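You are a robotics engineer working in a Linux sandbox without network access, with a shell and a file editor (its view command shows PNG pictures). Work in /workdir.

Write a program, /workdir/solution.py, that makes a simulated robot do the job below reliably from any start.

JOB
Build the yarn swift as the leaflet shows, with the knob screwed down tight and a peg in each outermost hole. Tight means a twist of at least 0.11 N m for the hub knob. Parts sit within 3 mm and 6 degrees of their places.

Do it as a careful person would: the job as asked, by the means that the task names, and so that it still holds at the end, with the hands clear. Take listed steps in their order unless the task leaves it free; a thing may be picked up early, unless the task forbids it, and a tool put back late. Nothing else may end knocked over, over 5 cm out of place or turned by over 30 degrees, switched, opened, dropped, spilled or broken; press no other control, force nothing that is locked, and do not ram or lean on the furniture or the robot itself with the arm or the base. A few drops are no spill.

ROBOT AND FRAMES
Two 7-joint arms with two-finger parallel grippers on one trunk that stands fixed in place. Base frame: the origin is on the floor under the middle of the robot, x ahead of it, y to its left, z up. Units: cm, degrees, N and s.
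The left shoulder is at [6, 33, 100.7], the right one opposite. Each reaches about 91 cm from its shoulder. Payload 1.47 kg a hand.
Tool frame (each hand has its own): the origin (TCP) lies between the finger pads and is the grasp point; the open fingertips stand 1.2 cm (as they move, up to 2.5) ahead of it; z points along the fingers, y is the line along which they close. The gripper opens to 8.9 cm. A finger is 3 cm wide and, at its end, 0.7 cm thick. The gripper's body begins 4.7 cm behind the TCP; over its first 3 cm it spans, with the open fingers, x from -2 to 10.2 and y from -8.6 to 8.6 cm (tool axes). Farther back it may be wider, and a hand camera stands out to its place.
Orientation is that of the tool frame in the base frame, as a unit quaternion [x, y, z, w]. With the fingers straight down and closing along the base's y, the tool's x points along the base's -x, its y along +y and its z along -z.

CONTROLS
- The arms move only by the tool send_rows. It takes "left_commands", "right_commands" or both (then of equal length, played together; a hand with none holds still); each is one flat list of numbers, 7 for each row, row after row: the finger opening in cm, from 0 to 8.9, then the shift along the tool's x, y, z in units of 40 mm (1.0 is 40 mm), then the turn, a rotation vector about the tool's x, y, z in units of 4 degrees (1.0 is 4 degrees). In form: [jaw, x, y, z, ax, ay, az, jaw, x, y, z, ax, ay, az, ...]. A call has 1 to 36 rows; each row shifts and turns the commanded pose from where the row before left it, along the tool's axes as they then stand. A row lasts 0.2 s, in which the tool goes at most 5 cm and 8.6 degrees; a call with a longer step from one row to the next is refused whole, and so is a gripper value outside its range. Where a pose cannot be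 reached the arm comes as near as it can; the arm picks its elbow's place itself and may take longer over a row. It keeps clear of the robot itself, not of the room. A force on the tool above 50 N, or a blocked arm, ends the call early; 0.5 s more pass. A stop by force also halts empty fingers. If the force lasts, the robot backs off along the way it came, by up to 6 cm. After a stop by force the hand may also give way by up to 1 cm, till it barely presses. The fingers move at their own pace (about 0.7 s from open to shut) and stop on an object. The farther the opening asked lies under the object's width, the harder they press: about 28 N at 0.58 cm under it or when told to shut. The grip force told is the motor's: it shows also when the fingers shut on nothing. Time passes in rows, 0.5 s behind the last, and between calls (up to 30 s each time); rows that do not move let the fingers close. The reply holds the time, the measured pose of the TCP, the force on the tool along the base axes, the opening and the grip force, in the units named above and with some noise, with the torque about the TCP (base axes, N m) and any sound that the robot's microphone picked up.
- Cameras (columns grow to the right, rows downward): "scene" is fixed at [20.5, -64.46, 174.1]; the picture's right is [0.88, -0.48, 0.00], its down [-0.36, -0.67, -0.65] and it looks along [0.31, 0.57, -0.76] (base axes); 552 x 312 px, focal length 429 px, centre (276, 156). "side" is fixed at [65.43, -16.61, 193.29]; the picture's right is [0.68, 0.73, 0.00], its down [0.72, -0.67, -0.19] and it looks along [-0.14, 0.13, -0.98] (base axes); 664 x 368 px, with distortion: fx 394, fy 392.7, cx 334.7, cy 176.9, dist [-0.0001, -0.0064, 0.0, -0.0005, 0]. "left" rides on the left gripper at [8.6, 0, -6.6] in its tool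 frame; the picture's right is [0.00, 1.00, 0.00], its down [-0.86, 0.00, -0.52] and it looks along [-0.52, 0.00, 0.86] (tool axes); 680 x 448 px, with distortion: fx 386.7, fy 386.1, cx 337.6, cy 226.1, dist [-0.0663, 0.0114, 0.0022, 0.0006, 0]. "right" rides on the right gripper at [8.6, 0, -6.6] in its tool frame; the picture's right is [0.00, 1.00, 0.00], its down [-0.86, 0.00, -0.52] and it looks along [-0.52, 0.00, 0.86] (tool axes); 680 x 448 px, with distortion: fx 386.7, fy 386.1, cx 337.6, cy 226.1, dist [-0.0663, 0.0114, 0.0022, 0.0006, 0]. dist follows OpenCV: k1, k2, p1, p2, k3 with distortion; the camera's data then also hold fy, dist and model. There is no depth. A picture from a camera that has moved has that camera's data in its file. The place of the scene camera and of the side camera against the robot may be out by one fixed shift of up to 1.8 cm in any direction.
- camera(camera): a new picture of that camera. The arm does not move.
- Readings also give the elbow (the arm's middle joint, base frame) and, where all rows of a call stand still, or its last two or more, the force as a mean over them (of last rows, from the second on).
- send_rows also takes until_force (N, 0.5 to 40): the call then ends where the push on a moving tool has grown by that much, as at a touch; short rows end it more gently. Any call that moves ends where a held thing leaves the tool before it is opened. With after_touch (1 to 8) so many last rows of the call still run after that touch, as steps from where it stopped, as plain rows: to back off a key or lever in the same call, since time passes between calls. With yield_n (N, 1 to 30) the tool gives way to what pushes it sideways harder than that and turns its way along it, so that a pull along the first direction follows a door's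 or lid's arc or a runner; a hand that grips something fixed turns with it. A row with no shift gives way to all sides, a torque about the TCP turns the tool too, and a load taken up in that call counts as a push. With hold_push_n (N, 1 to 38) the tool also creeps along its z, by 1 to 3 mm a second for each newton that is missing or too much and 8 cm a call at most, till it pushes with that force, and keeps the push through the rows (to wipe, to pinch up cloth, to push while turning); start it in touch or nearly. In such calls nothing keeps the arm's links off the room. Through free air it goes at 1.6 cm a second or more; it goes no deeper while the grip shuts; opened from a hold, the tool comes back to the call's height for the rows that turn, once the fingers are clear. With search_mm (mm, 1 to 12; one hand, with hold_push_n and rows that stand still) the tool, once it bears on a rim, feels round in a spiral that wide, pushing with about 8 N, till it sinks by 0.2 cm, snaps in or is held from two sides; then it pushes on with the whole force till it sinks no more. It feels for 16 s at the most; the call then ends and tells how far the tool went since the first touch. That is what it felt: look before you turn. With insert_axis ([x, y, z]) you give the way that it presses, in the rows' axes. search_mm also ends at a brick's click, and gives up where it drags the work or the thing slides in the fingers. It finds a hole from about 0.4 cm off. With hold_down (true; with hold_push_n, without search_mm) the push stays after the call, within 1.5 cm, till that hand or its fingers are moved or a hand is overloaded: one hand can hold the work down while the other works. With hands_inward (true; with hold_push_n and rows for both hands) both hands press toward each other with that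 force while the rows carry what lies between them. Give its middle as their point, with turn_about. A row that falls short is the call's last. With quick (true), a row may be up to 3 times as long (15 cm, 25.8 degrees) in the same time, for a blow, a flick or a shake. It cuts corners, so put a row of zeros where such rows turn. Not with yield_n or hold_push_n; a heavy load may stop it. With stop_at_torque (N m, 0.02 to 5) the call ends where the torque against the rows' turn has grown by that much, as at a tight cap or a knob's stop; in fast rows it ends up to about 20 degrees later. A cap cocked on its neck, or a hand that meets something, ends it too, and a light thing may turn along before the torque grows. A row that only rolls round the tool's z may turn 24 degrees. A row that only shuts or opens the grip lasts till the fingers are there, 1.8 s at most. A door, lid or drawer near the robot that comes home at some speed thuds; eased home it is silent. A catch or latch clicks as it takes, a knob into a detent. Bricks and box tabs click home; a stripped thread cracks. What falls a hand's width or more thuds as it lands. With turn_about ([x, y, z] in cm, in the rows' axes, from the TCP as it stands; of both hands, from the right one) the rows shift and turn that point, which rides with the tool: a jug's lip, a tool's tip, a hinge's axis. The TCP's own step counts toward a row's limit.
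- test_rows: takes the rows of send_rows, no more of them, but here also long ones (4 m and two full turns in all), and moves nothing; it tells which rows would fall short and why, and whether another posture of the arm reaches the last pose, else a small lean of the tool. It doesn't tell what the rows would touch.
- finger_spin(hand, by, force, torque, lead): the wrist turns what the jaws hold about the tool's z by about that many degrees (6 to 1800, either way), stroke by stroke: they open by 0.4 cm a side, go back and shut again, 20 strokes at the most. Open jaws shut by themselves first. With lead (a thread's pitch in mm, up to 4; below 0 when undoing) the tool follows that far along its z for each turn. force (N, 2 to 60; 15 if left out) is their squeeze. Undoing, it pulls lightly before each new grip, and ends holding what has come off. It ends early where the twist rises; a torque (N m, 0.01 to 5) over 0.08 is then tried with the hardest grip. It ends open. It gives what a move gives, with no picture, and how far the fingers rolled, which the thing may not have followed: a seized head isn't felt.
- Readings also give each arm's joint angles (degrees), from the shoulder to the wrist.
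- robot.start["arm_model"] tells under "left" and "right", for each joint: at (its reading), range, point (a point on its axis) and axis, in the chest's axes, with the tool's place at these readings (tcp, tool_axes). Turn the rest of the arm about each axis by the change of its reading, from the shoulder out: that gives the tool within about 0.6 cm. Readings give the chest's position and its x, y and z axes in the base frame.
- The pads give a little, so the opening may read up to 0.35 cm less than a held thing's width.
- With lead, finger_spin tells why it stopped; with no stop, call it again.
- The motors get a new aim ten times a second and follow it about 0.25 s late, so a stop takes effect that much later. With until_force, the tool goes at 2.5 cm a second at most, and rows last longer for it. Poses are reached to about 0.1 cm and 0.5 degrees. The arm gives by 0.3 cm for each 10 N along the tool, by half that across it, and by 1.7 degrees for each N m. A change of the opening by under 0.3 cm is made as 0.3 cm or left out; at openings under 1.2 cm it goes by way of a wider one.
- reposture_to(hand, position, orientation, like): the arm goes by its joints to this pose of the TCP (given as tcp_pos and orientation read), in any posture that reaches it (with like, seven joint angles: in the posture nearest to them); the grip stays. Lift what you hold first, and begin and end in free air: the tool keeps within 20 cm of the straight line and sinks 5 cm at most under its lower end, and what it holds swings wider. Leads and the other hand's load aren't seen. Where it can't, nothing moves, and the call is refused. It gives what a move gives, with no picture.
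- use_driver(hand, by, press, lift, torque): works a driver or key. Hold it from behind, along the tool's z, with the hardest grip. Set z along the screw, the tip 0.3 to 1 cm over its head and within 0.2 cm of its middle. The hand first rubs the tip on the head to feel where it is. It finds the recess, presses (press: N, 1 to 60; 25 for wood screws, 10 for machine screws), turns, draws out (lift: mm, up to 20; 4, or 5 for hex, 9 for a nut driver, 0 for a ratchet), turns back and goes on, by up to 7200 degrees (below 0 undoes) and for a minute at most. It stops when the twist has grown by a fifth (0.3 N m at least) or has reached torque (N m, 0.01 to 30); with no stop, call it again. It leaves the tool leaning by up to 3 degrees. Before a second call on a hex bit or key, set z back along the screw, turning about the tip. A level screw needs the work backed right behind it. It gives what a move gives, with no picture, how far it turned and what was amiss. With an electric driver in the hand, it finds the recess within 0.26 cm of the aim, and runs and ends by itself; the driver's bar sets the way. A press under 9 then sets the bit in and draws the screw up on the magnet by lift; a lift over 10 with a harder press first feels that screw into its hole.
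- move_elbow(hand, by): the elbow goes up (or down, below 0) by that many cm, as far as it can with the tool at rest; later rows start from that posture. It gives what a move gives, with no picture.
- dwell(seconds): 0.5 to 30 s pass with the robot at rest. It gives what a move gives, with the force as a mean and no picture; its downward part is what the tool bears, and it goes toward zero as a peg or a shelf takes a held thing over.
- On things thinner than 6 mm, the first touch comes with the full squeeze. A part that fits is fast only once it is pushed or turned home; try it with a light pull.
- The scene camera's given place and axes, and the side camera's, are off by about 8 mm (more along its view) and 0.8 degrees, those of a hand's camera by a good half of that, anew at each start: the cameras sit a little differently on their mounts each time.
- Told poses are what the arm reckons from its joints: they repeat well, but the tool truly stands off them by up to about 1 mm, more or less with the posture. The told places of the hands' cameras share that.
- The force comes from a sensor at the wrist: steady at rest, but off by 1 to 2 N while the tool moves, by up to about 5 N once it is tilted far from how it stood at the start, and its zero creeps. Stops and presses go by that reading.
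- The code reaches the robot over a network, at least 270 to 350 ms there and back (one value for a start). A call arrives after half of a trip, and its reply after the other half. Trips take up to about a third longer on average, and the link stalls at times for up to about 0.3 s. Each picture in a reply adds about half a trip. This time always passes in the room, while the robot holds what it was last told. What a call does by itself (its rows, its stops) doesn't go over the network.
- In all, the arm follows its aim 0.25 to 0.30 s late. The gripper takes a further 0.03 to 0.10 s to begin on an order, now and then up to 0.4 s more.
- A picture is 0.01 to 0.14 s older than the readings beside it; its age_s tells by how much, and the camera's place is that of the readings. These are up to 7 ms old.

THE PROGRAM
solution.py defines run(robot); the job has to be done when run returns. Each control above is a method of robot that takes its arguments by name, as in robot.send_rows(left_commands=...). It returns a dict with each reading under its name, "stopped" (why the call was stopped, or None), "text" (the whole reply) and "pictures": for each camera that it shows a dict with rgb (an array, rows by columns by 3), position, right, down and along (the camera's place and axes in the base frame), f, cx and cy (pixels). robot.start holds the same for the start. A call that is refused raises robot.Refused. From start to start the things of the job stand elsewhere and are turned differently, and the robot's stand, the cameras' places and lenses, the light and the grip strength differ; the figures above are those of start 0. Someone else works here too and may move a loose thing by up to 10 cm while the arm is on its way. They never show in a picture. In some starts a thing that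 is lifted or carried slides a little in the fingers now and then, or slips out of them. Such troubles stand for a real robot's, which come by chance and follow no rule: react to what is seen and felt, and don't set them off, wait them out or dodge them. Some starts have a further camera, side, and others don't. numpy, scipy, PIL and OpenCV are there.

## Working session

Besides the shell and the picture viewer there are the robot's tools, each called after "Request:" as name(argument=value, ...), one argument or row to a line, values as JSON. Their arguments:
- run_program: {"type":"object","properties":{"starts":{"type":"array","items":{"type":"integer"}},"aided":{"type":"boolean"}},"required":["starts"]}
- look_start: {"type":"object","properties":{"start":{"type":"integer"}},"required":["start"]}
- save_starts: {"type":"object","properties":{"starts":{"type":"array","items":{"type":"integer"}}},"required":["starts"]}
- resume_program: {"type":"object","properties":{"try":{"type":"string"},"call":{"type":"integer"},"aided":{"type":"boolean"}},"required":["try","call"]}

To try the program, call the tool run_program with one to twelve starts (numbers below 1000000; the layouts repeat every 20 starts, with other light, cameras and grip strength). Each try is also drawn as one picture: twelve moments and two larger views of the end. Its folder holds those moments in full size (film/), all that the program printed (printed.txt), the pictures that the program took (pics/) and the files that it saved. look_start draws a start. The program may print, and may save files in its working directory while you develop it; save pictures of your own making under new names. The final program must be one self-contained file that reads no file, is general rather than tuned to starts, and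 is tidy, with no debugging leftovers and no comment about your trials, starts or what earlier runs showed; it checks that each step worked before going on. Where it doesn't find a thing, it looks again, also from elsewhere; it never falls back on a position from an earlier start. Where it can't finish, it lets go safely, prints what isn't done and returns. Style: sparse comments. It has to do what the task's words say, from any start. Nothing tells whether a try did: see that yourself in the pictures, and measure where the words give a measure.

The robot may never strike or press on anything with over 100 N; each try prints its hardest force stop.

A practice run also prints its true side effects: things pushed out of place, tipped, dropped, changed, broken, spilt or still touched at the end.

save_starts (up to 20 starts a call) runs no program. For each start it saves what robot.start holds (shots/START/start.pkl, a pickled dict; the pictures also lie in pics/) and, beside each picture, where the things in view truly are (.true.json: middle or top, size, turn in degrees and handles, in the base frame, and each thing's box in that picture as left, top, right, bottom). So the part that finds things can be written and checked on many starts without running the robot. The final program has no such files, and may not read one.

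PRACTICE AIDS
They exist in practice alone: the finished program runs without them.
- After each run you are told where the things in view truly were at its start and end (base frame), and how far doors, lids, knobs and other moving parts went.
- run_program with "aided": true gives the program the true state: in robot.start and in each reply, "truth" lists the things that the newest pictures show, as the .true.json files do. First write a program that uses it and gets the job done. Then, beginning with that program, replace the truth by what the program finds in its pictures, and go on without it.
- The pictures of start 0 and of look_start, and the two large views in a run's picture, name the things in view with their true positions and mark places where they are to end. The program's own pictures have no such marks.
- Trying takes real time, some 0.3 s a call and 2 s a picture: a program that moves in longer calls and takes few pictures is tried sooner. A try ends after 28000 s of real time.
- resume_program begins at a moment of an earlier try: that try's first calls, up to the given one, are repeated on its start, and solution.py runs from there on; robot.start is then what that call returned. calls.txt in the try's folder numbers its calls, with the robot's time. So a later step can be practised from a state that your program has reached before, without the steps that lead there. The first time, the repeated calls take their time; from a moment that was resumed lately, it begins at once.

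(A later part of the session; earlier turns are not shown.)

```bash
cd /workdir && wc -l dev/*.py && cat dev/see.py
```

```text
  700 dev/act.py
   83 dev/base.py
   18 dev/ed.py
   11 dev/mk.py
   24 dev/off.py
  327 dev/see.py
   13 dev/sheet.py
  101 dev/shim.py
  110 dev/v1.py
   49 dev/vis0.py
    9 dev/vs.py
 1445 total
"""Builds the yarn swift: spacer, washer, crossed arms and knob on the post, then the four pegs.

Poses are 4 x 4 matrices in the base frame (cm, degrees). A part's own frame has its origin
in the middle of its underside and z up. A heading is the direction of a frame's x axis.
"""
from collections import namedtuple

import cv2
import numpy as np
from scipy import ndimage
from scipy.spatial.transform import Rotation

inv, norm = np.linalg.inv, np.linalg.norm


class Trouble(Exception):
    """A step did not work and has to be tried again."""


class Stuck(Exception):
    """The job cannot be finished."""


# Geometry

def pose(at=(0, 0, 0), turn=(0, 0, 0)):
    T = np.eye(4)
    T[:3, :3] = turn if np.ndim(turn) == 2 else Rotation.from_rotvec(turn, degrees=True).as_matrix()
    T[:3, 3] = at
    return T


def upright(x, y, z, heading=0):
    return pose((x, y, z), (0, 0, heading))


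def raised(T, by):
    return pose((0, 0, by)) @ T


def apply(T, points):
    return np.asarray(points, float) @ T[:3, :3].T + T[:3, 3]


def rotvec(T):
    return Rotation.from_matrix(T[:3, :3]).as_rotvec(degrees=True)


def bearing(v):
    return np.degrees(np.arctan2(v[1], v[0]))


def heading_of(T):
    return bearing(T[:, 0])


def tilt_of(T):
    return np.degrees(np.arccos(np.clip(T[2, 2], -1, 1)))


def apart(a, b):
    return norm(a[:2, 3] - b[:2, 3])


def wrap(angle):
    return (angle + 180) % 360 - 180


def ring(angles):
    a = np.radians(angles)
    return np.stack([np.cos(a), np.sin(a), 0 * a], -1)


def solve(residual, sigma, weight=1.0, scales=(1e6,) * 3, start=0):
    """Robust Gauss-Newton fit of corrections that are expected to lie within sigma of zero."""
    prior = np.array(sigma, float) ** -2
    x = np.zeros(len(prior)) + start
    for scale in scales:
        e = residual(x)
        J = np.stack([residual(x + 1e-3 * k) - e for k in np.eye(len(x))]) * 1e3
        w = weight / (1 + (e / scale) ** 2) ** 2
        x -= np.linalg.solve(J * w @ J.T + np.diag(prior), J * w @ e + prior * x)
    return x, residual(x)


# The parts

class Part:
    """A turned shape given by (height, radius) pairs, or a bar of half length `half`.

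    holes are (x, height, radius); grip is the fingertips' height over the underside.
    """

    def __init__(self, name, colour, profile, width, grip, half=0, holes=()):
        self.name, self.colour, self.width, self.grip, self.half, self.holes = name, colour, width, grip, half, holes
        h, r = np.array(profile, float).T
        self.height, self.radius = h[-1], r.max()
        self.h = np.union1d(h, np.arange(h[0], h[-1], 0.12))
        self.r = np.interp(self.h, h, r)
        if half:
            self.cloud = np.array([(x, y, h[-1]) for x in np.linspace(-half, half, 35) for y in (-r[0], 0, r[0])])
        else:
            self.cloud = np.vstack([b * ring(np.arange(0, 360, 15)) + (0, 0, a) for a, b in profile])

    def gap(self, camera, rays, shaded=False):
        """Angle by which each ray passes outside the shape; camera is given in the part's frame.

        Where the sides may be lost in shade, the rim of the top counts as an outline too.
        """
        eye, d = camera[:3, 3], rays @ camera[:3, :3].T
        t = (self.h - eye[2]) / (d[:, 2:] + 1e-9)
        x, y = eye[0] + t * d[:, :1], eye[1] + t * d[:, 1:2]
        off = np.maximum(abs(x) - self.half, abs(y) - self.r) if self.half else np.hypot(x, y) - self.r
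        angles = np.where(t > 0, off / abs(t), 1)
        whole, top = angles.min(axis=1), angles[:, -1]
        return np.where(shaded & (abs(top) < abs(whole)), top, whole)


BAR = [(0, 1.4), (1.8, 1.4)]
PEG_HOLES = [(x, 1.8, 0.5) for x in (-15.5, -12, -8.5, 8.5, 12, 15.5)]
FOOT = Part('foot', 'brown', [(0.4, 6.43), (1.6, 6.43), (1.9, 6.25), (2.6, 2.2)], 0.8, 3.4)
SPACER = Part('spacer', 'brown', [(0, 2.17), (2.2, 2.17)], 4.35, 0.5, holes=[(0, 2.2, 0.43)])
WASHER = Part('washer', 'white', [(0, 2.1), (0.4, 2.1)], 4.2, -0.3)
LOWER = Part('arm with the notch up', 'pale', BAR, 2.8, 0.35, 17, [(0, 0.9, 0.43)] + PEG_HOLES)
UPPER = Part('arm with the notch down', 'pale', BAR, 2.8, 0.35, 17, [(0, 1.8, 0.43)] + PEG_HOLES)
SPOKE = Part('arm on the hub', 'pale', BAR, 2.8, 0.35, 17, PEG_HOLES)
KNOB = Part('knob', 'teal', [(0.05, 1.47), (1.95, 1.47), (2.18, 1.28), (2.5, 0.6)], 3.0, 0.65)
PEG = Part('peg', 'pink', [(1.55, 0.96), (3.65, 1), (4.6, 0.76), (8.1, 0.76), (8.77, 1.07), (9.32, 0.88), (9.5, 0.77)],
           2.1, 7.4)


# Seeing

CAMERA = pose((8.6, 0, -6.6), np.array([[0, -0.85568, -0.5175], [1, 0, 0], [0, -0.5175, 0.85568]]))
CELL = 0.2
GRID = np.stack(np.meshgrid(np.arange(10, 90, CELL), np.arange(-65, 80, CELL), indexing='ij'), -1)
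Fit = namedtuple('Fit', 'pose score support holes')


def camera_of(picture):
    axes = np.array([picture[k] for k in ('right', 'down', 'along')]).T
    return pose(picture['position'], Rotation.from_matrix(axes).as_matrix())


def sample(image, pixels):
    at = np.moveaxis(pixels[..., ::-1], -1, 0)
    if image.ndim == 3:
        return np.stack([sample(image[..., k], pixels) for k in range(3)], -1)
    return ndimage.map_coordinates(image.astype(np.float32, copy=False), at, order=1, mode='nearest')


class View:
    """A hand camera's picture, with its colours taken relative to the green mat's."""

    def __init__(self, picture, lens_place, mount):
        self.told = camera_of(picture)
        self.tool, self.camera = self.told @ inv(lens_place), self.told @ mount
        self.f = picture['f']
        self.lens = np.array([[self.f, 0, picture['cx']], [0, picture.get('fy', self.f), picture['cy']], [0, 0, 1]])
        self.dist = np.array(picture.get('dist', [0] * 5), float)
        rgb = picture['rgb'].astype(np.float32) + 1
        self.size = np.array(rgb.shape[1::-1])
        smooth = cv2.GaussianBlur(rgb, (0, 0), 1)
        r, g, b = cv2.split(smooth)
        green = (g > 1.3 * r) & (g > 0.85 * b) & (g > 40)
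        mat = np.median(rgb[green], axis=0) if green.sum() > 2000 else np.float32([64, 106, 89])
        self.image = rgb / mat
        r, light, b = cv2.split(np.log(smooth / mat))
        red, blue = r - light, b - light
        self.masks = {
            'mat': (abs(red) < 0.25) & (abs(blue) < 0.1),
            'brown': (red > 0.42) & (blue < 0.06) & (light < 0.25),
            'wood': (red > 0.5) & (blue < -0.03),
            'pale': (red > 0.45) & (blue < 0.05) & (light > 0.1),
            'white': (red > 0.15) & (red - blue < 0.66) & (light > 0.3),
            'pink': (red > 0.75) & (blue > 0.27),
            'teal': (red < 0.15) & (blue - 0.25 * red > 0.09)}

    def project(self, points):
        """Pixels of base-frame points; those far outside the picture come out at -1."""
        local = apply(inv(self.camera), points)
        seen = norm(local[..., :2], axis=-1) < 1.6 * local[..., 2]
        x, y = np.moveaxis(local[..., :2] / np.where(seen, local[..., 2], 1e9)[..., None], -1, 0)
        k1, k2, p1, p2, k3 = self.dist
        rr = x * x + y * y
        k = 1 + rr * (k1 + rr * (k2 + rr * k3))
        bent = np.stack([x * k + 2 * p1 * x * y + p2 * (rr + 2 * x * x), y * k + 2 * p2 * x * y + p1 * (rr + 2 * y * y)], -1)
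        return np.where(seen[..., None], bent * self.lens.diagonal()[:2] + self.lens[:2, 2], -1)

    def inside(self, pixels, margin=0):
        return ((pixels >= margin) & (pixels <= self.size - 1 - margin)).all(axis=-1)

    def rays(self, pixels):
        if not len(pixels):
            return np.zeros((0, 3))
        flat = cv2.undistortPoints(np.array(pixels, float).reshape(-1, 1, 2), self.lens, self.dist)[:, 0]
        return np.c_[flat, np.ones(len(flat))]

    def on_plane(self, pixels, z):
        d = self.rays(pixels) @ self.camera[:3, :3].T
        return self.camera[:3, 3] + d * ((z - self.camera[2, 3]) / np.minimum(d[:, 2:], -1e-3))

    def shows(self, colour, points):
        pixels = self.project(points)
        return sample(self.masks[colour], pixels) * self.inside(pixels)

    def misses(self, part, T, rays):
        return part.gap(inv(T) @ self.camera, rays, part.colour in ('pale', 'white')) * self.f

    def outline(self, part, T, gate):
        """Rays through the colour edges, found to a fraction of a pixel, that lie near the part's outline."""
        mask = ~self.masks['mat'] if part.colour == 'brown' else self.masks[part.colour]
        mask = ndimage.binary_opening(mask, np.ones((2, 2)))
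        p = np.argwhere(mask & ~ndimage.binary_erosion(mask))[:, ::-1].astype(float)
        p = p[self.inside(p, 5)]
        p = p[abs(self.misses(part, T, self.rays(p))) < gate]
        soft = cv2.GaussianBlur(mask.astype(np.float32), (0, 0), 2)
        out = -np.stack([sample(g, p) for g in np.gradient(soft)[::-1]], -1)
        out /= norm(out, axis=1, keepdims=True) + 1e-9
        for _ in range(3):
            line = sample(self.image, p[:, None] + out[:, None] * np.linspace(-4, 4, 17)[:, None])
            outer = line[:, -3:].mean(axis=1)
            step = line[:, :3].mean(axis=1) - outer
            share = np.einsum('ijk,ik->ij', line[:, 3:-3] - outer[:, None], step) / ((step ** 2).sum(1)[:, None] + 1e-6)
            shift = (share.clip(-0.2, 1.2).mean(axis=1) - 0.5) * 5.5
            p = p + out * shift[:, None]
        good = (sample(mask, p - 3 * out) > 0.5) & (sample(mask, p + 3 * out) < 0.5)
        return self.rays(p[good & (abs(shift) < 0.3) & (norm(step, axis=1) > 0.15)])

    def hole(self, T, hole, search):
        """Pixel of the middle of a hole whose rim shows within `search` cm of its expected place, or None."""
        x, h, radius = hole
        middle = np.array([x, 0, h], float)
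        at = apply(T, middle)
        if not self.inside(self.project(apply(T, middle + radius * ring(np.arange(0, 360, 90)))), 3).all():
            return None
        rim, fine = ring(np.arange(0, 360, 15)), 1.6 * norm(at - self.camera[:3, 3]) / self.f
        grid = np.stack(np.meshgrid(*[np.linspace(-1, 1, 11)] * 2, [0]), -1).reshape(-1, 1, 3)
        for span in (search, search / 4, search / 20):
            d = max(fine, span / 5)
            inner, outer = (sample(self.image[..., 0], self.project(apply(T, middle + span * grid + r * rim)))
                            for r in (radius - d, radius + d))
            drop = (outer - inner) / np.median(outer, axis=1, keepdims=True)
            best = np.tanh(2 * np.maximum(drop, -0.5 * drop)).mean(axis=1).argmax()
            middle = middle + span * grid[best, 0]
        return self.project(apply(T, middle)) if np.percentile(drop[best], 30) > 0.12 else None

    def fit(self, part, T, sigma, gate=0.8):
        """Refines a part's pose; sigma is its doubt along and about its own axes."""
        guess, x = T, np.zeros(6)
        scale = self.f / max(4, norm(apply(T, (0, 0, part.height / 2)) - self.camera[:3, 3]))
        for gate, rough in ((gate, True), (0.2, False)):
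            rays = self.outline(part, T, gate * scale + 2)
            count, rays = len(rays), rays[::len(rays) // 250 + 1]
            found = [(hole, self.hole(T, hole, max(gate, 0.3))) for hole in part.holes]
            found = [(hole, pixel) for hole, pixel in found if pixel is not None]
            spots = np.array([(hole[0], 0, hole[1]) for hole, _ in found]).reshape(-1, 3)
            pixels = np.array([pixel for _, pixel in found]).reshape(-1, 2)

            def residual(x):
                T = guess @ pose(x[:3], x[3:])
                return np.r_[self.misses(part, T, rays), (self.project(apply(T, spots)) - pixels).ravel()]

            trust = 0.3 if rough and len(found) > 1 else 40
            weight = np.r_[np.full(len(rays), min(0.3, trust / (len(rays) + 1))), np.full(pixels.size, 5.0)]
            x, e = solve(residual, sigma, weight, np.geomspace(gate * scale + 2, 1.2, 7), x)
            T = guess @ pose(x[:3], x[3:])
        close = 1 / (1 + (e / 1.5) ** 2) ** 2
        score = close[:len(rays)].sum() * count / max(1, len(rays))
        holes = [hole for (hole, _), miss in zip(found, norm(e[len(rays):].reshape(-1, 2), axis=1)) if miss < 2]
        local = apply(inv(self.camera) @ T, part.cloud)
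        hull = cv2.convexHull(np.float32(local[:, :2] / np.maximum(local[:, 2:], 1) * self.f))
        return Fit(T, score + 30 * len(holes), score / (0.9 * cv2.arcLength(hull, True) + 1), holes)

    def plan(self, colour, z):
        """Where the colour shows on the level z, over the cells of GRID."""
        return self.shows(colour, np.dstack([GRID, np.full(GRID.shape[:2], z)])).astype(np.float32)

    def spots(self, colour, z, inner, outer, weights, least):
        """Places on the level z where a disc of one radius stands out from the ring round it."""
        n = int(outer / CELL) + 1
        r = CELL * np.hypot(*np.mgrid[-n:n + 1, -n:n + 1])
        zones = r <= inner, (r > inner + 0.25) & (r <= outer)
        match = cv2.filter2D(self.plan(colour, z), -1, sum(w * zone / zone.sum() for w, zone in zip(weights, zones)))
        match = cv2.GaussianBlur(match, (0, 0), 0.7)
        peaks = (match > least) & (match == ndimage.maximum_filter(match, n + 2))
        return GRID[peaks][np.argsort(-match[peaks])]

    def find(self, part, floor, allowed):
        """Fits of the upright parts of this kind that stand on the level floor, or a little over it."""
        if part.half:
            return self.find_arms(part, floor, allowed)
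        top = part.h[part.r > 0.99 * part.radius].max()
        seeds = self.spots(part.colour, floor + top, part.radius - 0.1, part.radius + 0.9, (1, -0.7), 0.45)
        fits = [self.fit(part, upright(x, y, floor), (1, 1, 0.6, 0.1, 0.1, 0.1)) for x, y in seeds[allowed(seeds)][:10]]
        body = part.cloud * (0.7, 0.7, 1)
        return [fit for fit in fits if fit.support > 0.5 and abs(fit.pose[2, 3] - floor) < 2
                and self.shows(part.colour, apply(fit.pose, body)).mean() > 0.7]

    def find_arms(self, part, floor, allowed):
        pits = self.spots('pale', floor + part.height, 0.35, 1.25, (-1, 1), 0.65)
        pits, fits = pits[allowed(pits)], []
        for i, j in np.argwhere(abs(norm(pits[:, None] - pits, axis=2) - 7) < 0.5):
            T = upright(*(pits[i] + (pits[j] - pits[i]) * 15.5 / norm(pits[j] - pits[i])), floor, bearing(pits[j] - pits[i]))
            expected = apply(T, [(x, 0, 0) for x, _, _ in part.holes])[:, :2]
            if (norm(expected[:, None] - pits, axis=2).min(axis=1) < 1.2).sum() >= 4:
                fit = self.fit(part, T, (1, 1, 0.6, 0.1, 0.3, 3), 1.1)
                if len(fit.holes) >= 4 and self.is_kind(part, fit.pose):
                    fits.append(fit)
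        return fits

    def is_kind(self, arm, T):
        """The two arms differ in the height of their middle hole's rim."""
        pixel = self.hole(T, (0, 1.35, 0.43), 0.8)
        if pixel is None:
            return False
        low, high = norm(self.project(apply(T, [(0, 0, 0.9), (0, 0, 1.8)])) - pixel, axis=1)
        return (high - low if arm is LOWER else low - high) > 1.2

    def spokes(self, hub, z, count, near, span):
        """Heading of the arms that lie on the hub with their tops at the level z."""
        headings = near + np.arange(-span, span, 0.5)
        along = ring(headings[:, None] + np.arange(count) * 360 / count)[:, :, None]
        across = np.cross((0, 0, 1), along)
        line = np.r_[hub[:2, 3], z] + along * np.arange(5, 16.6, 0.5)[:, None]
        match = sum(w * self.shows('pale', line + across * y) for y, w in ((-1.9, -0.6), (-0.9, 1), (0.9, 1), (1.9, -0.6)))
        return headings[ndimage.gaussian_filter1d(match.sum(axis=(1, 2)), 3).argmax()]
```

```bash
cd /workdir && sed -n 1,420p dev/act.py
```

```text
# Moving

DOWN = pose(turn=(180, 0, 0))


def fingertips(opening):
    """How far the fingertips stand ahead of the tool's origin."""
    return np.sqrt(5.5 ** 2 - (opening / 2 - 0.9) ** 2) - 3.0


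def over(x, y, z, heading, pitch=0):
    """Tool pointing down with its camera toward the heading; pitch swings the fingers that way."""
    return upright(x, y, z, heading) @ DOWN @ pose(turn=(0, pitch, 0))


def room_for_hand(T, width, opening, points):
    """Least distance of the fingers and the gripper's body, coming down to the pose T, from these tops."""
    x, y, z = apply(inv(T), points).T
    y, tip = abs(y), fingertips(width)

    def distance(x_mid, x_half, y_low, y_high, z_low):
        d = np.stack([abs(x - x_mid) - x_half, np.maximum(y_low - y, y - y_high), (z - z_low) * 2])
        return (norm(np.maximum(d, 0), axis=0) + np.minimum(d.max(axis=0), 0)).min()

    return min(distance(0, 1.6, width / 2, opening / 2 + 1.6, tip), distance(0, 2, width / 2, opening / 2 + 4.2, -1.8),
               distance(4.1, 6.1, -9, 8.6, -4.7))


class Hand:
    def __init__(self, robot, side):
        self.robot, self.side, self.sign = robot, side, 1 if side == 'left' else -1
        self.shoulder = np.add(robot.start['chest position'], robot.start['arm_model'][side]['point'][0])
        self.state = robot.start
        self.jaw = 8.9
        told = inv(self.reading()) @ camera_of(robot.start['pictures'][side])
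        self.lens_place = CAMERA @ pose((0, 0, (told[2, 3] - CAMERA[2, 3]) / CAMERA[2, 2]))
        self.mount = np.eye(4)
        self.sag, self.lean = np.zeros(3), np.eye(3)
        self.part = self.held = self.source = None
        self.parked = False

    def read(self, name):
        return self.state[f'{self.side}_{name}']

    def reading(self):
        return pose(self.read('tcp_pos'), Rotation.from_quat(self.read('orientation')).as_matrix())

    def pose(self):
        T = self.reading()
        return pose(T[:3, 3] + self.sag, self.lean @ T[:3, :3])

    def look(self):
        """Takes a picture. Its camera data tell the tool's pose better than the plain readings do."""
        view = View(self.robot.camera(camera=self.side)['pictures'][self.side], self.lens_place, self.mount)
        T = self.reading()
        self.sag, self.lean = view.tool[:3, 3] - T[:3, 3], view.tool[:3, :3] @ T[:3, :3].T
        return view

    def roll(self, T):
        """About the angle of the last wrist joint at this pose."""
        return wrap(bearing(T[:, 1]) + 90 - bearing(T[:3, 3] - self.shoulder))

    def spare(self, T):
        """Reach to spare at this pose, outward and inward; below zero it is out of reach."""
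        out = T[:3, 3] - self.shoulder
        flange = out - 24.7 * T[:3, 2]
        across = flange - (flange @ T[:3, 2]) * T[:3, 2]
        return min(63 - norm(flange - 7.6 * across / norm(across)), norm(out[:2]) - 24)

    def rows(self, start, end, roll, pace):
        turn = start[:3, :3].T @ end[:3, :3]
        axis = np.cross((0, 0, 1), turn[:, 2])
        swing = axis / (norm(axis) + 1e-9) * tilt_of(turn)
        twist = heading_of(pose(turn=-swing)[:3, :3] @ turn)
        sweep = wrap(bearing(end[:3, 3] - self.shoulder) - bearing(start[:3, 3] - self.shoulder))
        twist += 360 * round((roll - self.roll(end) - sweep - twist) / 360)
        shift = end[:3, 3] - start[:3, 3]
        n = int(max(norm(shift) / pace, np.hypot(norm(swing), twist) / 8)) + 1
        way = [pose(start[:3, 3] + s * shift) @ pose(turn=start[:3, :3]) @ pose(turn=s * swing) @ pose(turn=(0, 0, s * twist))
               for s in np.linspace(0, 1, n + 1)]
        steps = [inv(a) @ b for a, b in zip(way, way[1:])]
        return [[self.jaw, *step[:3, 3] / 4, *rotvec(step) / 4] for step in steps]

    def send(self, rows, **stops):
        """Plays the rows; tells whether they were cut short."""
        self.parked = False
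        for i in range(0, len(rows), 36):
            flat = [float(v) for row in rows[i:i + 36] for v in row]
            self.state = self.robot.send_rows(**{self.side + '_commands': flat}, **stops)
            if self.state['stopped']:
                return True
        return False

    def as_read(self, T):
        return pose(T[:3, 3] - self.sag, self.lean.T @ T[:3, :3])

    def move(self, *targets, pace=4.0, rest=1, **stops):
        way = [self.reading()] + [self.as_read(T) for T in targets]
        roll, rows = self.sign * self.read('joint angles')[6], []
        for start, end in zip(way, way[1:]):
            rows += self.rows(start, end, roll, pace) + [[self.jaw] + [0] * 6] * rest
            roll = self.roll(end)
        stopped = self.send(rows, **stops)
        self.check_load()
        miss = inv(way[-1]) @ self.reading()
        if stopped or norm(miss[:3, 3]) > 1 or norm(rotvec(miss)) > 4:
            raise Trouble(f"the {self.side} hand fell short of its pose ({self.state['stopped'] or 'out of reach'})")

    def rise(self, by, pace=2.0):
        start = self.reading()
        self.send(self.rows(start, raised(start, by), self.roll(start), pace) + [[self.jaw] + [0] * 6])
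        self.check_load()

    def press(self, depth, force, pace):
        """Goes straight down till it is pushed back; returns the part of the way that is left."""
        start = self.reading()
        self.send(self.rows(start, raised(start, -depth), self.roll(start), pace), until_force=force)
        self.check_load()
        return depth - (start[2, 3] - self.reading()[2, 3])

    def feel_way_down(self, force):
        """Circles on the rim that the held part bears on till it sinks; returns how far it went down."""
        start = self.reading()[2, 3]
        self.send([[self.jaw] + [0] * 6] * 6, hold_push_n=force, search_mm=2)
        self.check_load()
        return start - self.reading()[2, 3]

    def fingers(self, opening):
        self.jaw = opening
        self.send([[opening] + [0] * 6])
        return self.read('opening')

    def let_go(self, opening):
        self.part = self.held = None
        self.fingers(opening)

    def check_load(self):
        if self.part and self.read('opening') < self.part.width / 2:
            name, self.part, self.held = self.part.name, None, None
            raise Trouble(f'the {name} slipped out of the fingers')

    def unwind(self, T):
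        """Goes to the pose T in the plain posture with the elbow up."""
        like = [-self.sign * bearing(T[:3, 3] - self.shoulder), 0, 0, 100, 0, 80, self.sign * self.roll(T)]
        self.state = self.robot.reposture_to(hand=self.side, position=T[:3, 3].tolist(), like=[float(a) for a in like],
                                             orientation=Rotation.from_matrix(T[:3, :3]).as_quat().tolist())


# The job

BOARD_HALF = np.array([19, 44])
POST_TOP = 8.3
SEATS = {SPACER: 2.6, WASHER: 4.8, LOWER: 5.2, UPPER: 5.2, KNOB: 7.15}
RESTS = {WASHER: (0, 0.8), PEG: (0.1,)}
ARM_GRIP_OFFSET = 3.6
PIN_LENGTH = 1.5
TIGHT = 0.16
HEADINGS = np.arange(0, 360, 5.0)


class Job:
    def __init__(self, robot):
        self.robot = robot
        self.hands = [Hand(robot, 'left'), Hand(robot, 'right')]
        self.board = upright(48, 7, 75)
        self.mat_seen = np.zeros(GRID.shape[:2], bool)
        self.loose = {part: [] for part in (FOOT, SPACER, WASHER, LOWER, UPPER, KNOB, PEG)}
        self.built = []
        self.hub = None
        self.cross = 0
        self.pegged = set()

    @property
    def floor(self):
        return self.board[2, 3]

    # What stands where

    def on_board(self, points):
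        """How far inside the board's edge the points lie."""
        return (BOARD_HALF - abs(np.asarray(points)[..., :2] - self.board[:2, 3])).min(axis=-1)

    def seat(self, part, heading=0):
        return upright(*self.hub[:2, 3], self.hub[2, 3] + SEATS[part], heading)

    def peg_seat(self, heading):
        return self.seat(UPPER, heading) @ pose((15.5, 0, UPPER.height - PIN_LENGTH))

    def assembly(self):
        things = [(part, self.seat(part, self.cross + 90 * (part is UPPER))) for part in self.built]
        things += [(PEG, self.peg_seat(self.cross + 90 * k)) for k in self.pegged]
        return things + ([(FOOT, self.hub)] if self.hub is not None else [])

    def obstacles(self, but=None):
        things = [(part, T) for part, poses in self.loose.items() for T in poses if T is not but] + self.assembly()
        points = [apply(T, part.cloud) for part, T in things]
        points += [apply(T, [(0, 0, POST_TOP)]) for part, T in things if part is FOOT]
        leaflet = [(BOARD_HALF[0] + 1.5 + 0.45 * h, y, h - 1) for h in (2, 6, 9, 14, 20, 26) for y in range(-44, 45, 2)]
        return np.vstack(points + [apply(self.board, leaflet)])

    def clutter(self, view, part, T):
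        """Low wooden things, such as racks, that the picture shows on the board round a part."""
        pixels = np.argwhere(ndimage.binary_erosion(view.masks['wood'], iterations=2))[::5, ::-1]
        pixels = pixels[part.gap(inv(T) @ view.camera, view.rays(pixels)) * view.f > 4]
        points = view.on_plane(pixels, self.floor + 0.8)
        return points[(self.on_board(points) > 1) & (norm(points - T[:3, 3], axis=1) < 9)] + (0, 0, 0.8)

    def note_board(self, views):
        for view in views:
            self.mat_seen |= view.plan('mat', self.floor) > 0.5
        cover = ndimage.uniform_filter(self.mat_seen.astype(float), (2 * BOARD_HALF / CELL).astype(int), mode='constant')
        self.board[:2, 3] = GRID[cover > 0.995 * cover.max()].mean(axis=0)

    def note_parts(self, view, found):
        def allowed(points):
            pixels = view.project(np.c_[points, np.full(len(points), top)])
            free = (self.on_board(points) > -12) & (points[:, 0] < self.board[0, 3] + BOARD_HALF[0] + 4)
            for other, T in self.assembly():
                free &= other.gap(inv(T) @ view.camera, view.rays(pixels)) > 0
            return free

        for part, fits in found.items():
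            top = self.floor + part.height
            for fit in view.find(part, self.floor, allowed):
                same = [other for other in fits if apart(other.pose, fit.pose) < 2.5]
                if all(fit.support > other.support for other in same):
                    fits[:] = [other for other in fits if apart(other.pose, fit.pose) >= 2.5] + [fit]

    def survey(self, shift=(0, 0)):
        """Looks the whole board over from above and notes where the loose parts are."""
        views = []
        for hand, offsets in zip(self.hands, ((28, 4), (-8, -28))):
            for y in offsets:
                x, y, z = apply(self.board, (shift[0] - 1, shift[1] + y, 36))
                self.go(hand, self.in_reach(hand, over(x, y, z, 0, 26)))
                views.append(hand.look())
        self.note_board(views)
        found = {part: [] for part in self.loose if part not in self.built and (part is not FOOT or self.hub is None)}
        for view in views:
            self.note_parts(view, found)
        for part, fits in found.items():
            count = 4 - len(self.pegged) if part is PEG else 1
            self.loose[part] = [fit.pose for fit in sorted(fits, key=lambda fit: -fit.support)[:count]]

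    def search(self, *parts):
        for shift in ((0, 0), (5, 9), (-6, -9), (6, -5)):
            if all(self.loose[part] for part in parts):
                return
            self.survey(shift)
        missing = [part.name for part in parts if not self.loose[part]]
        if missing:
            raise Stuck('the ' + ' and the '.join(missing) + ' could not be found')

    # Getting about

    def in_reach(self, hand, T):
        toward = np.r_[hand.shoulder[:2] - T[:2, 3], 0]
        while hand.spare(T) < 1 and norm(hand.shoulder[:2] - T[:2, 3]) > 30:
            T = pose(toward / norm(toward)) @ T
        return T

    def rest_pose(self, hand):
        return over(38, 66 * hand.sign, self.floor + 32, 20 * hand.sign)

    def park(self, hand):
        if not hand.parked:
            self.travel(hand, self.rest_pose(hand))
            hand.parked = True

    def travel(self, hand, target):
        """Up, across and down, with the fingers and what they hold clear of all that lies on the way."""
        start, points = hand.pose(), self.obstacles()
        line = np.linspace(start[:2, 3], target[:2, 3], 30)
        off = norm(points[:, None, :2] - line, axis=2).min(axis=1)
        hanging = [(14, -4.7), (hand.jaw / 2 + 5, 2.5)]
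        if hand.part:
            hanging.append((max(hand.part.half + ARM_GRIP_OFFSET * bool(hand.part.half), hand.part.radius) + 2.5, hand.held[2, 3]))
        level = max(points[off < radius, 2].max(initial=self.floor + 1.6) + down + 1.3 for radius, down in hanging)
        up, above = (raised(T, max(0, level - T[2, 3])) for T in (start, target))
        way = [T for T, end in ((up, start), (above, target)) if T[2, 3] > end[2, 3]]
        hand.move(*way, target, pace=3.0 if hand.part else 4.5)

    def go(self, hand, target):
        for other in self.hands:
            if other is not hand:
                self.park(other)
        self.travel(hand, target)

    def ready(self):
        for hand in self.hands:
            hand.rise(max(0.5, self.floor + 35 - hand.pose()[2, 3]), pace=4)
        for hand in self.hands:
            hand.unwind(self.rest_pose(hand))
            hand.parked = True

    def hand_for(self, T):
        spare = [min(hand.spare(over(*T[:2, 3], self.floor + z, 0)) for z in (3, 16)) for hand in self.hands]
        return self.hands[int(np.argmax(np.minimum(spare, 14) + 0.01 * np.array(spare)))]

    def facing(self, hand, T, headings=HEADINGS):
        """Of these headings the one nearest to the hand's present one that leaves the wrist room to turn."""
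        now = hand.roll(hand.pose())
        rolls = np.array([hand.roll(over(*T[:3, 3], a)) for a in headings])
        return headings[np.argmin(abs(rolls - now) + 3 * np.maximum(abs(rolls) - 90, 0))]

    # Picking up

    def grip_for(self, hand, part, T, clutter=None):
        """The tool's pose for taking a part, turned so as to leave most room, and the part's pose to go with it."""
        points = np.vstack([self.obstacles(but=T)] + ([] if clutter is None else [clutter]))
        points = points[norm(points[:, :2] - T[:2, 3], axis=1) < 22]
        height = max(part.grip, self.floor + 0.12 - T[2, 3]) + fingertips(part.width)
        grip = pose((-ARM_GRIP_OFFSET * bool(part.half), 0, height)) @ DOWN
        now = hand.roll(hand.pose())

        def merit(turned):
            tool = turned @ grip
            room = room_for_hand(tool, part.width, self.opening_for(part), points) if len(points) else 9
            roll = hand.roll(tool)
            strain = 0.008 * max(abs(roll) - 110, 0) + 0.2 * max(abs(roll) - 155, 0)
            return min(room, 1.5) - strain - 0.001 * abs(roll - now) + min(hand.spare(tool), 0)

        headings = heading_of(T) + np.array([0, 180]) if part.half else HEADINGS
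        turned = max((upright(*T[:3, 3], a) for a in headings), key=merit)
        return turned @ grip, turned

    @staticmethod
    def opening_for(part):
        return max(part.width + 1.8, 3.5)

    def refit(self, view, part, T, gate):
        """The pose of a loose part that was last seen at T."""
        fit = view.fit(part, T, (1, 1, 0.6, 0.1, 0.1, 3), gate)
        if not (len(fit.holes) >= 3 and view.is_kind(part, fit.pose) if part.half else fit.support > 0.4):
            self.loose[part].clear()
            raise Trouble(f'the {part.name} is not where it was')
        drop = min((fit.pose[2, 3] - self.floor - rest for rest in RESTS.get(part, (0,))), key=lambda d: abs(d + 0.1))
        if self.hub is not None and abs(drop) < 0.7:
            fit = view.fit(part, raised(fit.pose, -drop), (1, 1, 0.02, 0.1, 0.1, 3), 0.6)
        self.loose[part][0] = fit.pose
        return fit.pose

    def holder(self, part):
        return next((hand for hand in self.hands if hand.part is part), None)

    def hover(self, hand, part):
        """Brings the open hand over a loose part; returns the tool's pose for the grip and the part's pose."""
        hand.jaw = self.opening_for(part)
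        tool, T = self.grip_for(hand, part, self.loose[part][0])
        for look in range(5):
            far = part.half or part is FOOT or (look == 0 and part is not PEG)
            self.go(hand, raised(tool, 9 if far else 5))
            view = hand.look()
            T = self.refit(view, part, T, 0.8 if look else 1.8)
            tool, T = self.grip_for(hand, part, T, None if part in (FOOT, PEG) else self.clutter(view, part, T))
            if look and apart(tool, view.tool) < 0.3 and abs(wrap(heading_of(tool) - heading_of(view.tool))) < 12:
                break
        return tool, T

    def pick(self, part):
        hand = self.holder(part)
        if hand:
            self.travel(hand, raised(hand.source, 3) @ inv(hand.held))
            self.in_hand(hand, hand.look())
            return hand
        self.search(part)
        poses = self.loose[part]
        poses.sort(key=lambda T: apart(T, self.board))
        hand = self.hand_for(poses[0])
        tool, T = self.hover(hand, part)
        if part is FOOT:
            T = self.touch_foot(hand, T, heading_of(tool))
            hand.rise(part.grip - part.height + fingertips(part.width) - fingertips(hand.jaw))
        else:
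            hand.move(raised(tool, 3.5))
            if hand.press(hand.pose()[2, 3] - tool[2, 3], 5, 0.3) > 0.3:
                poses.clear()
                raise Trouble(f'the fingers met something on the way to the {part.name}')
        if not part.width - 0.55 < hand.fingers(0) < part.width + 0.3:
            poses.clear()
            hand.let_go(self.opening_for(part))
            raise Trouble(f'the fingers did not close on the {part.name}')
        del poses[0]
        x, _, z = apply(inv(hand.pose()), T[:3, 3])
        hand.part, hand.held, hand.source = part, pose((x, 0, z)) @ DOWN, T
        hand.rise(3, pace=1.0)
        if part is not FOOT:
            self.in_hand(hand, hand.look())
        return hand

    def put_back(self, hand):
        """Sets the held part down where it was taken from."""
        part = hand.part
        self.travel(hand, raised(hand.source, 2.5) @ inv(hand.held))
        hand.press(2.7, 3, 0.15)
        hand.let_go(self.opening_for(part))
        self.loose[part].append(hand.source)
        hand.rise(6)

    def in_hand(self, hand, view):
        """Measures how the held part sits between the fingers."""
        part = hand.part
        expected = view.tool @ hand.held
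        if part is SPACER and apart(expected, hand.source) > 2:
            # Its outline is lost against the foot, but its hole tells whether it has moved.
            pixel = view.hole(expected, part.holes[0], 0.4)
            if pixel is None or norm(pixel - view.project(apply(expected, (0, 0, part.height)))) > 2:
                raise Trouble('the spacer slid in the fingers')
            return
        swing = 3 if part is PEG else 0.2
        firm = view.fit(part, expected, (0.3, 0.3, 0.04, swing, 0.3, 0.3), 0.5)
        free = view.fit(part, expected, (1, 0.3, 1, swing, 0.5 if part is KNOB else 8, 0.3), 1.0)
        fit = free if free.score > 1.15 * firm.score + 10 else firm
        if fit.score < 60:
            raise Trouble(f'the {part.name} is not seen in the fingers')
        hand.held = inv(view.tool) @ fit.pose

    # The foot
```

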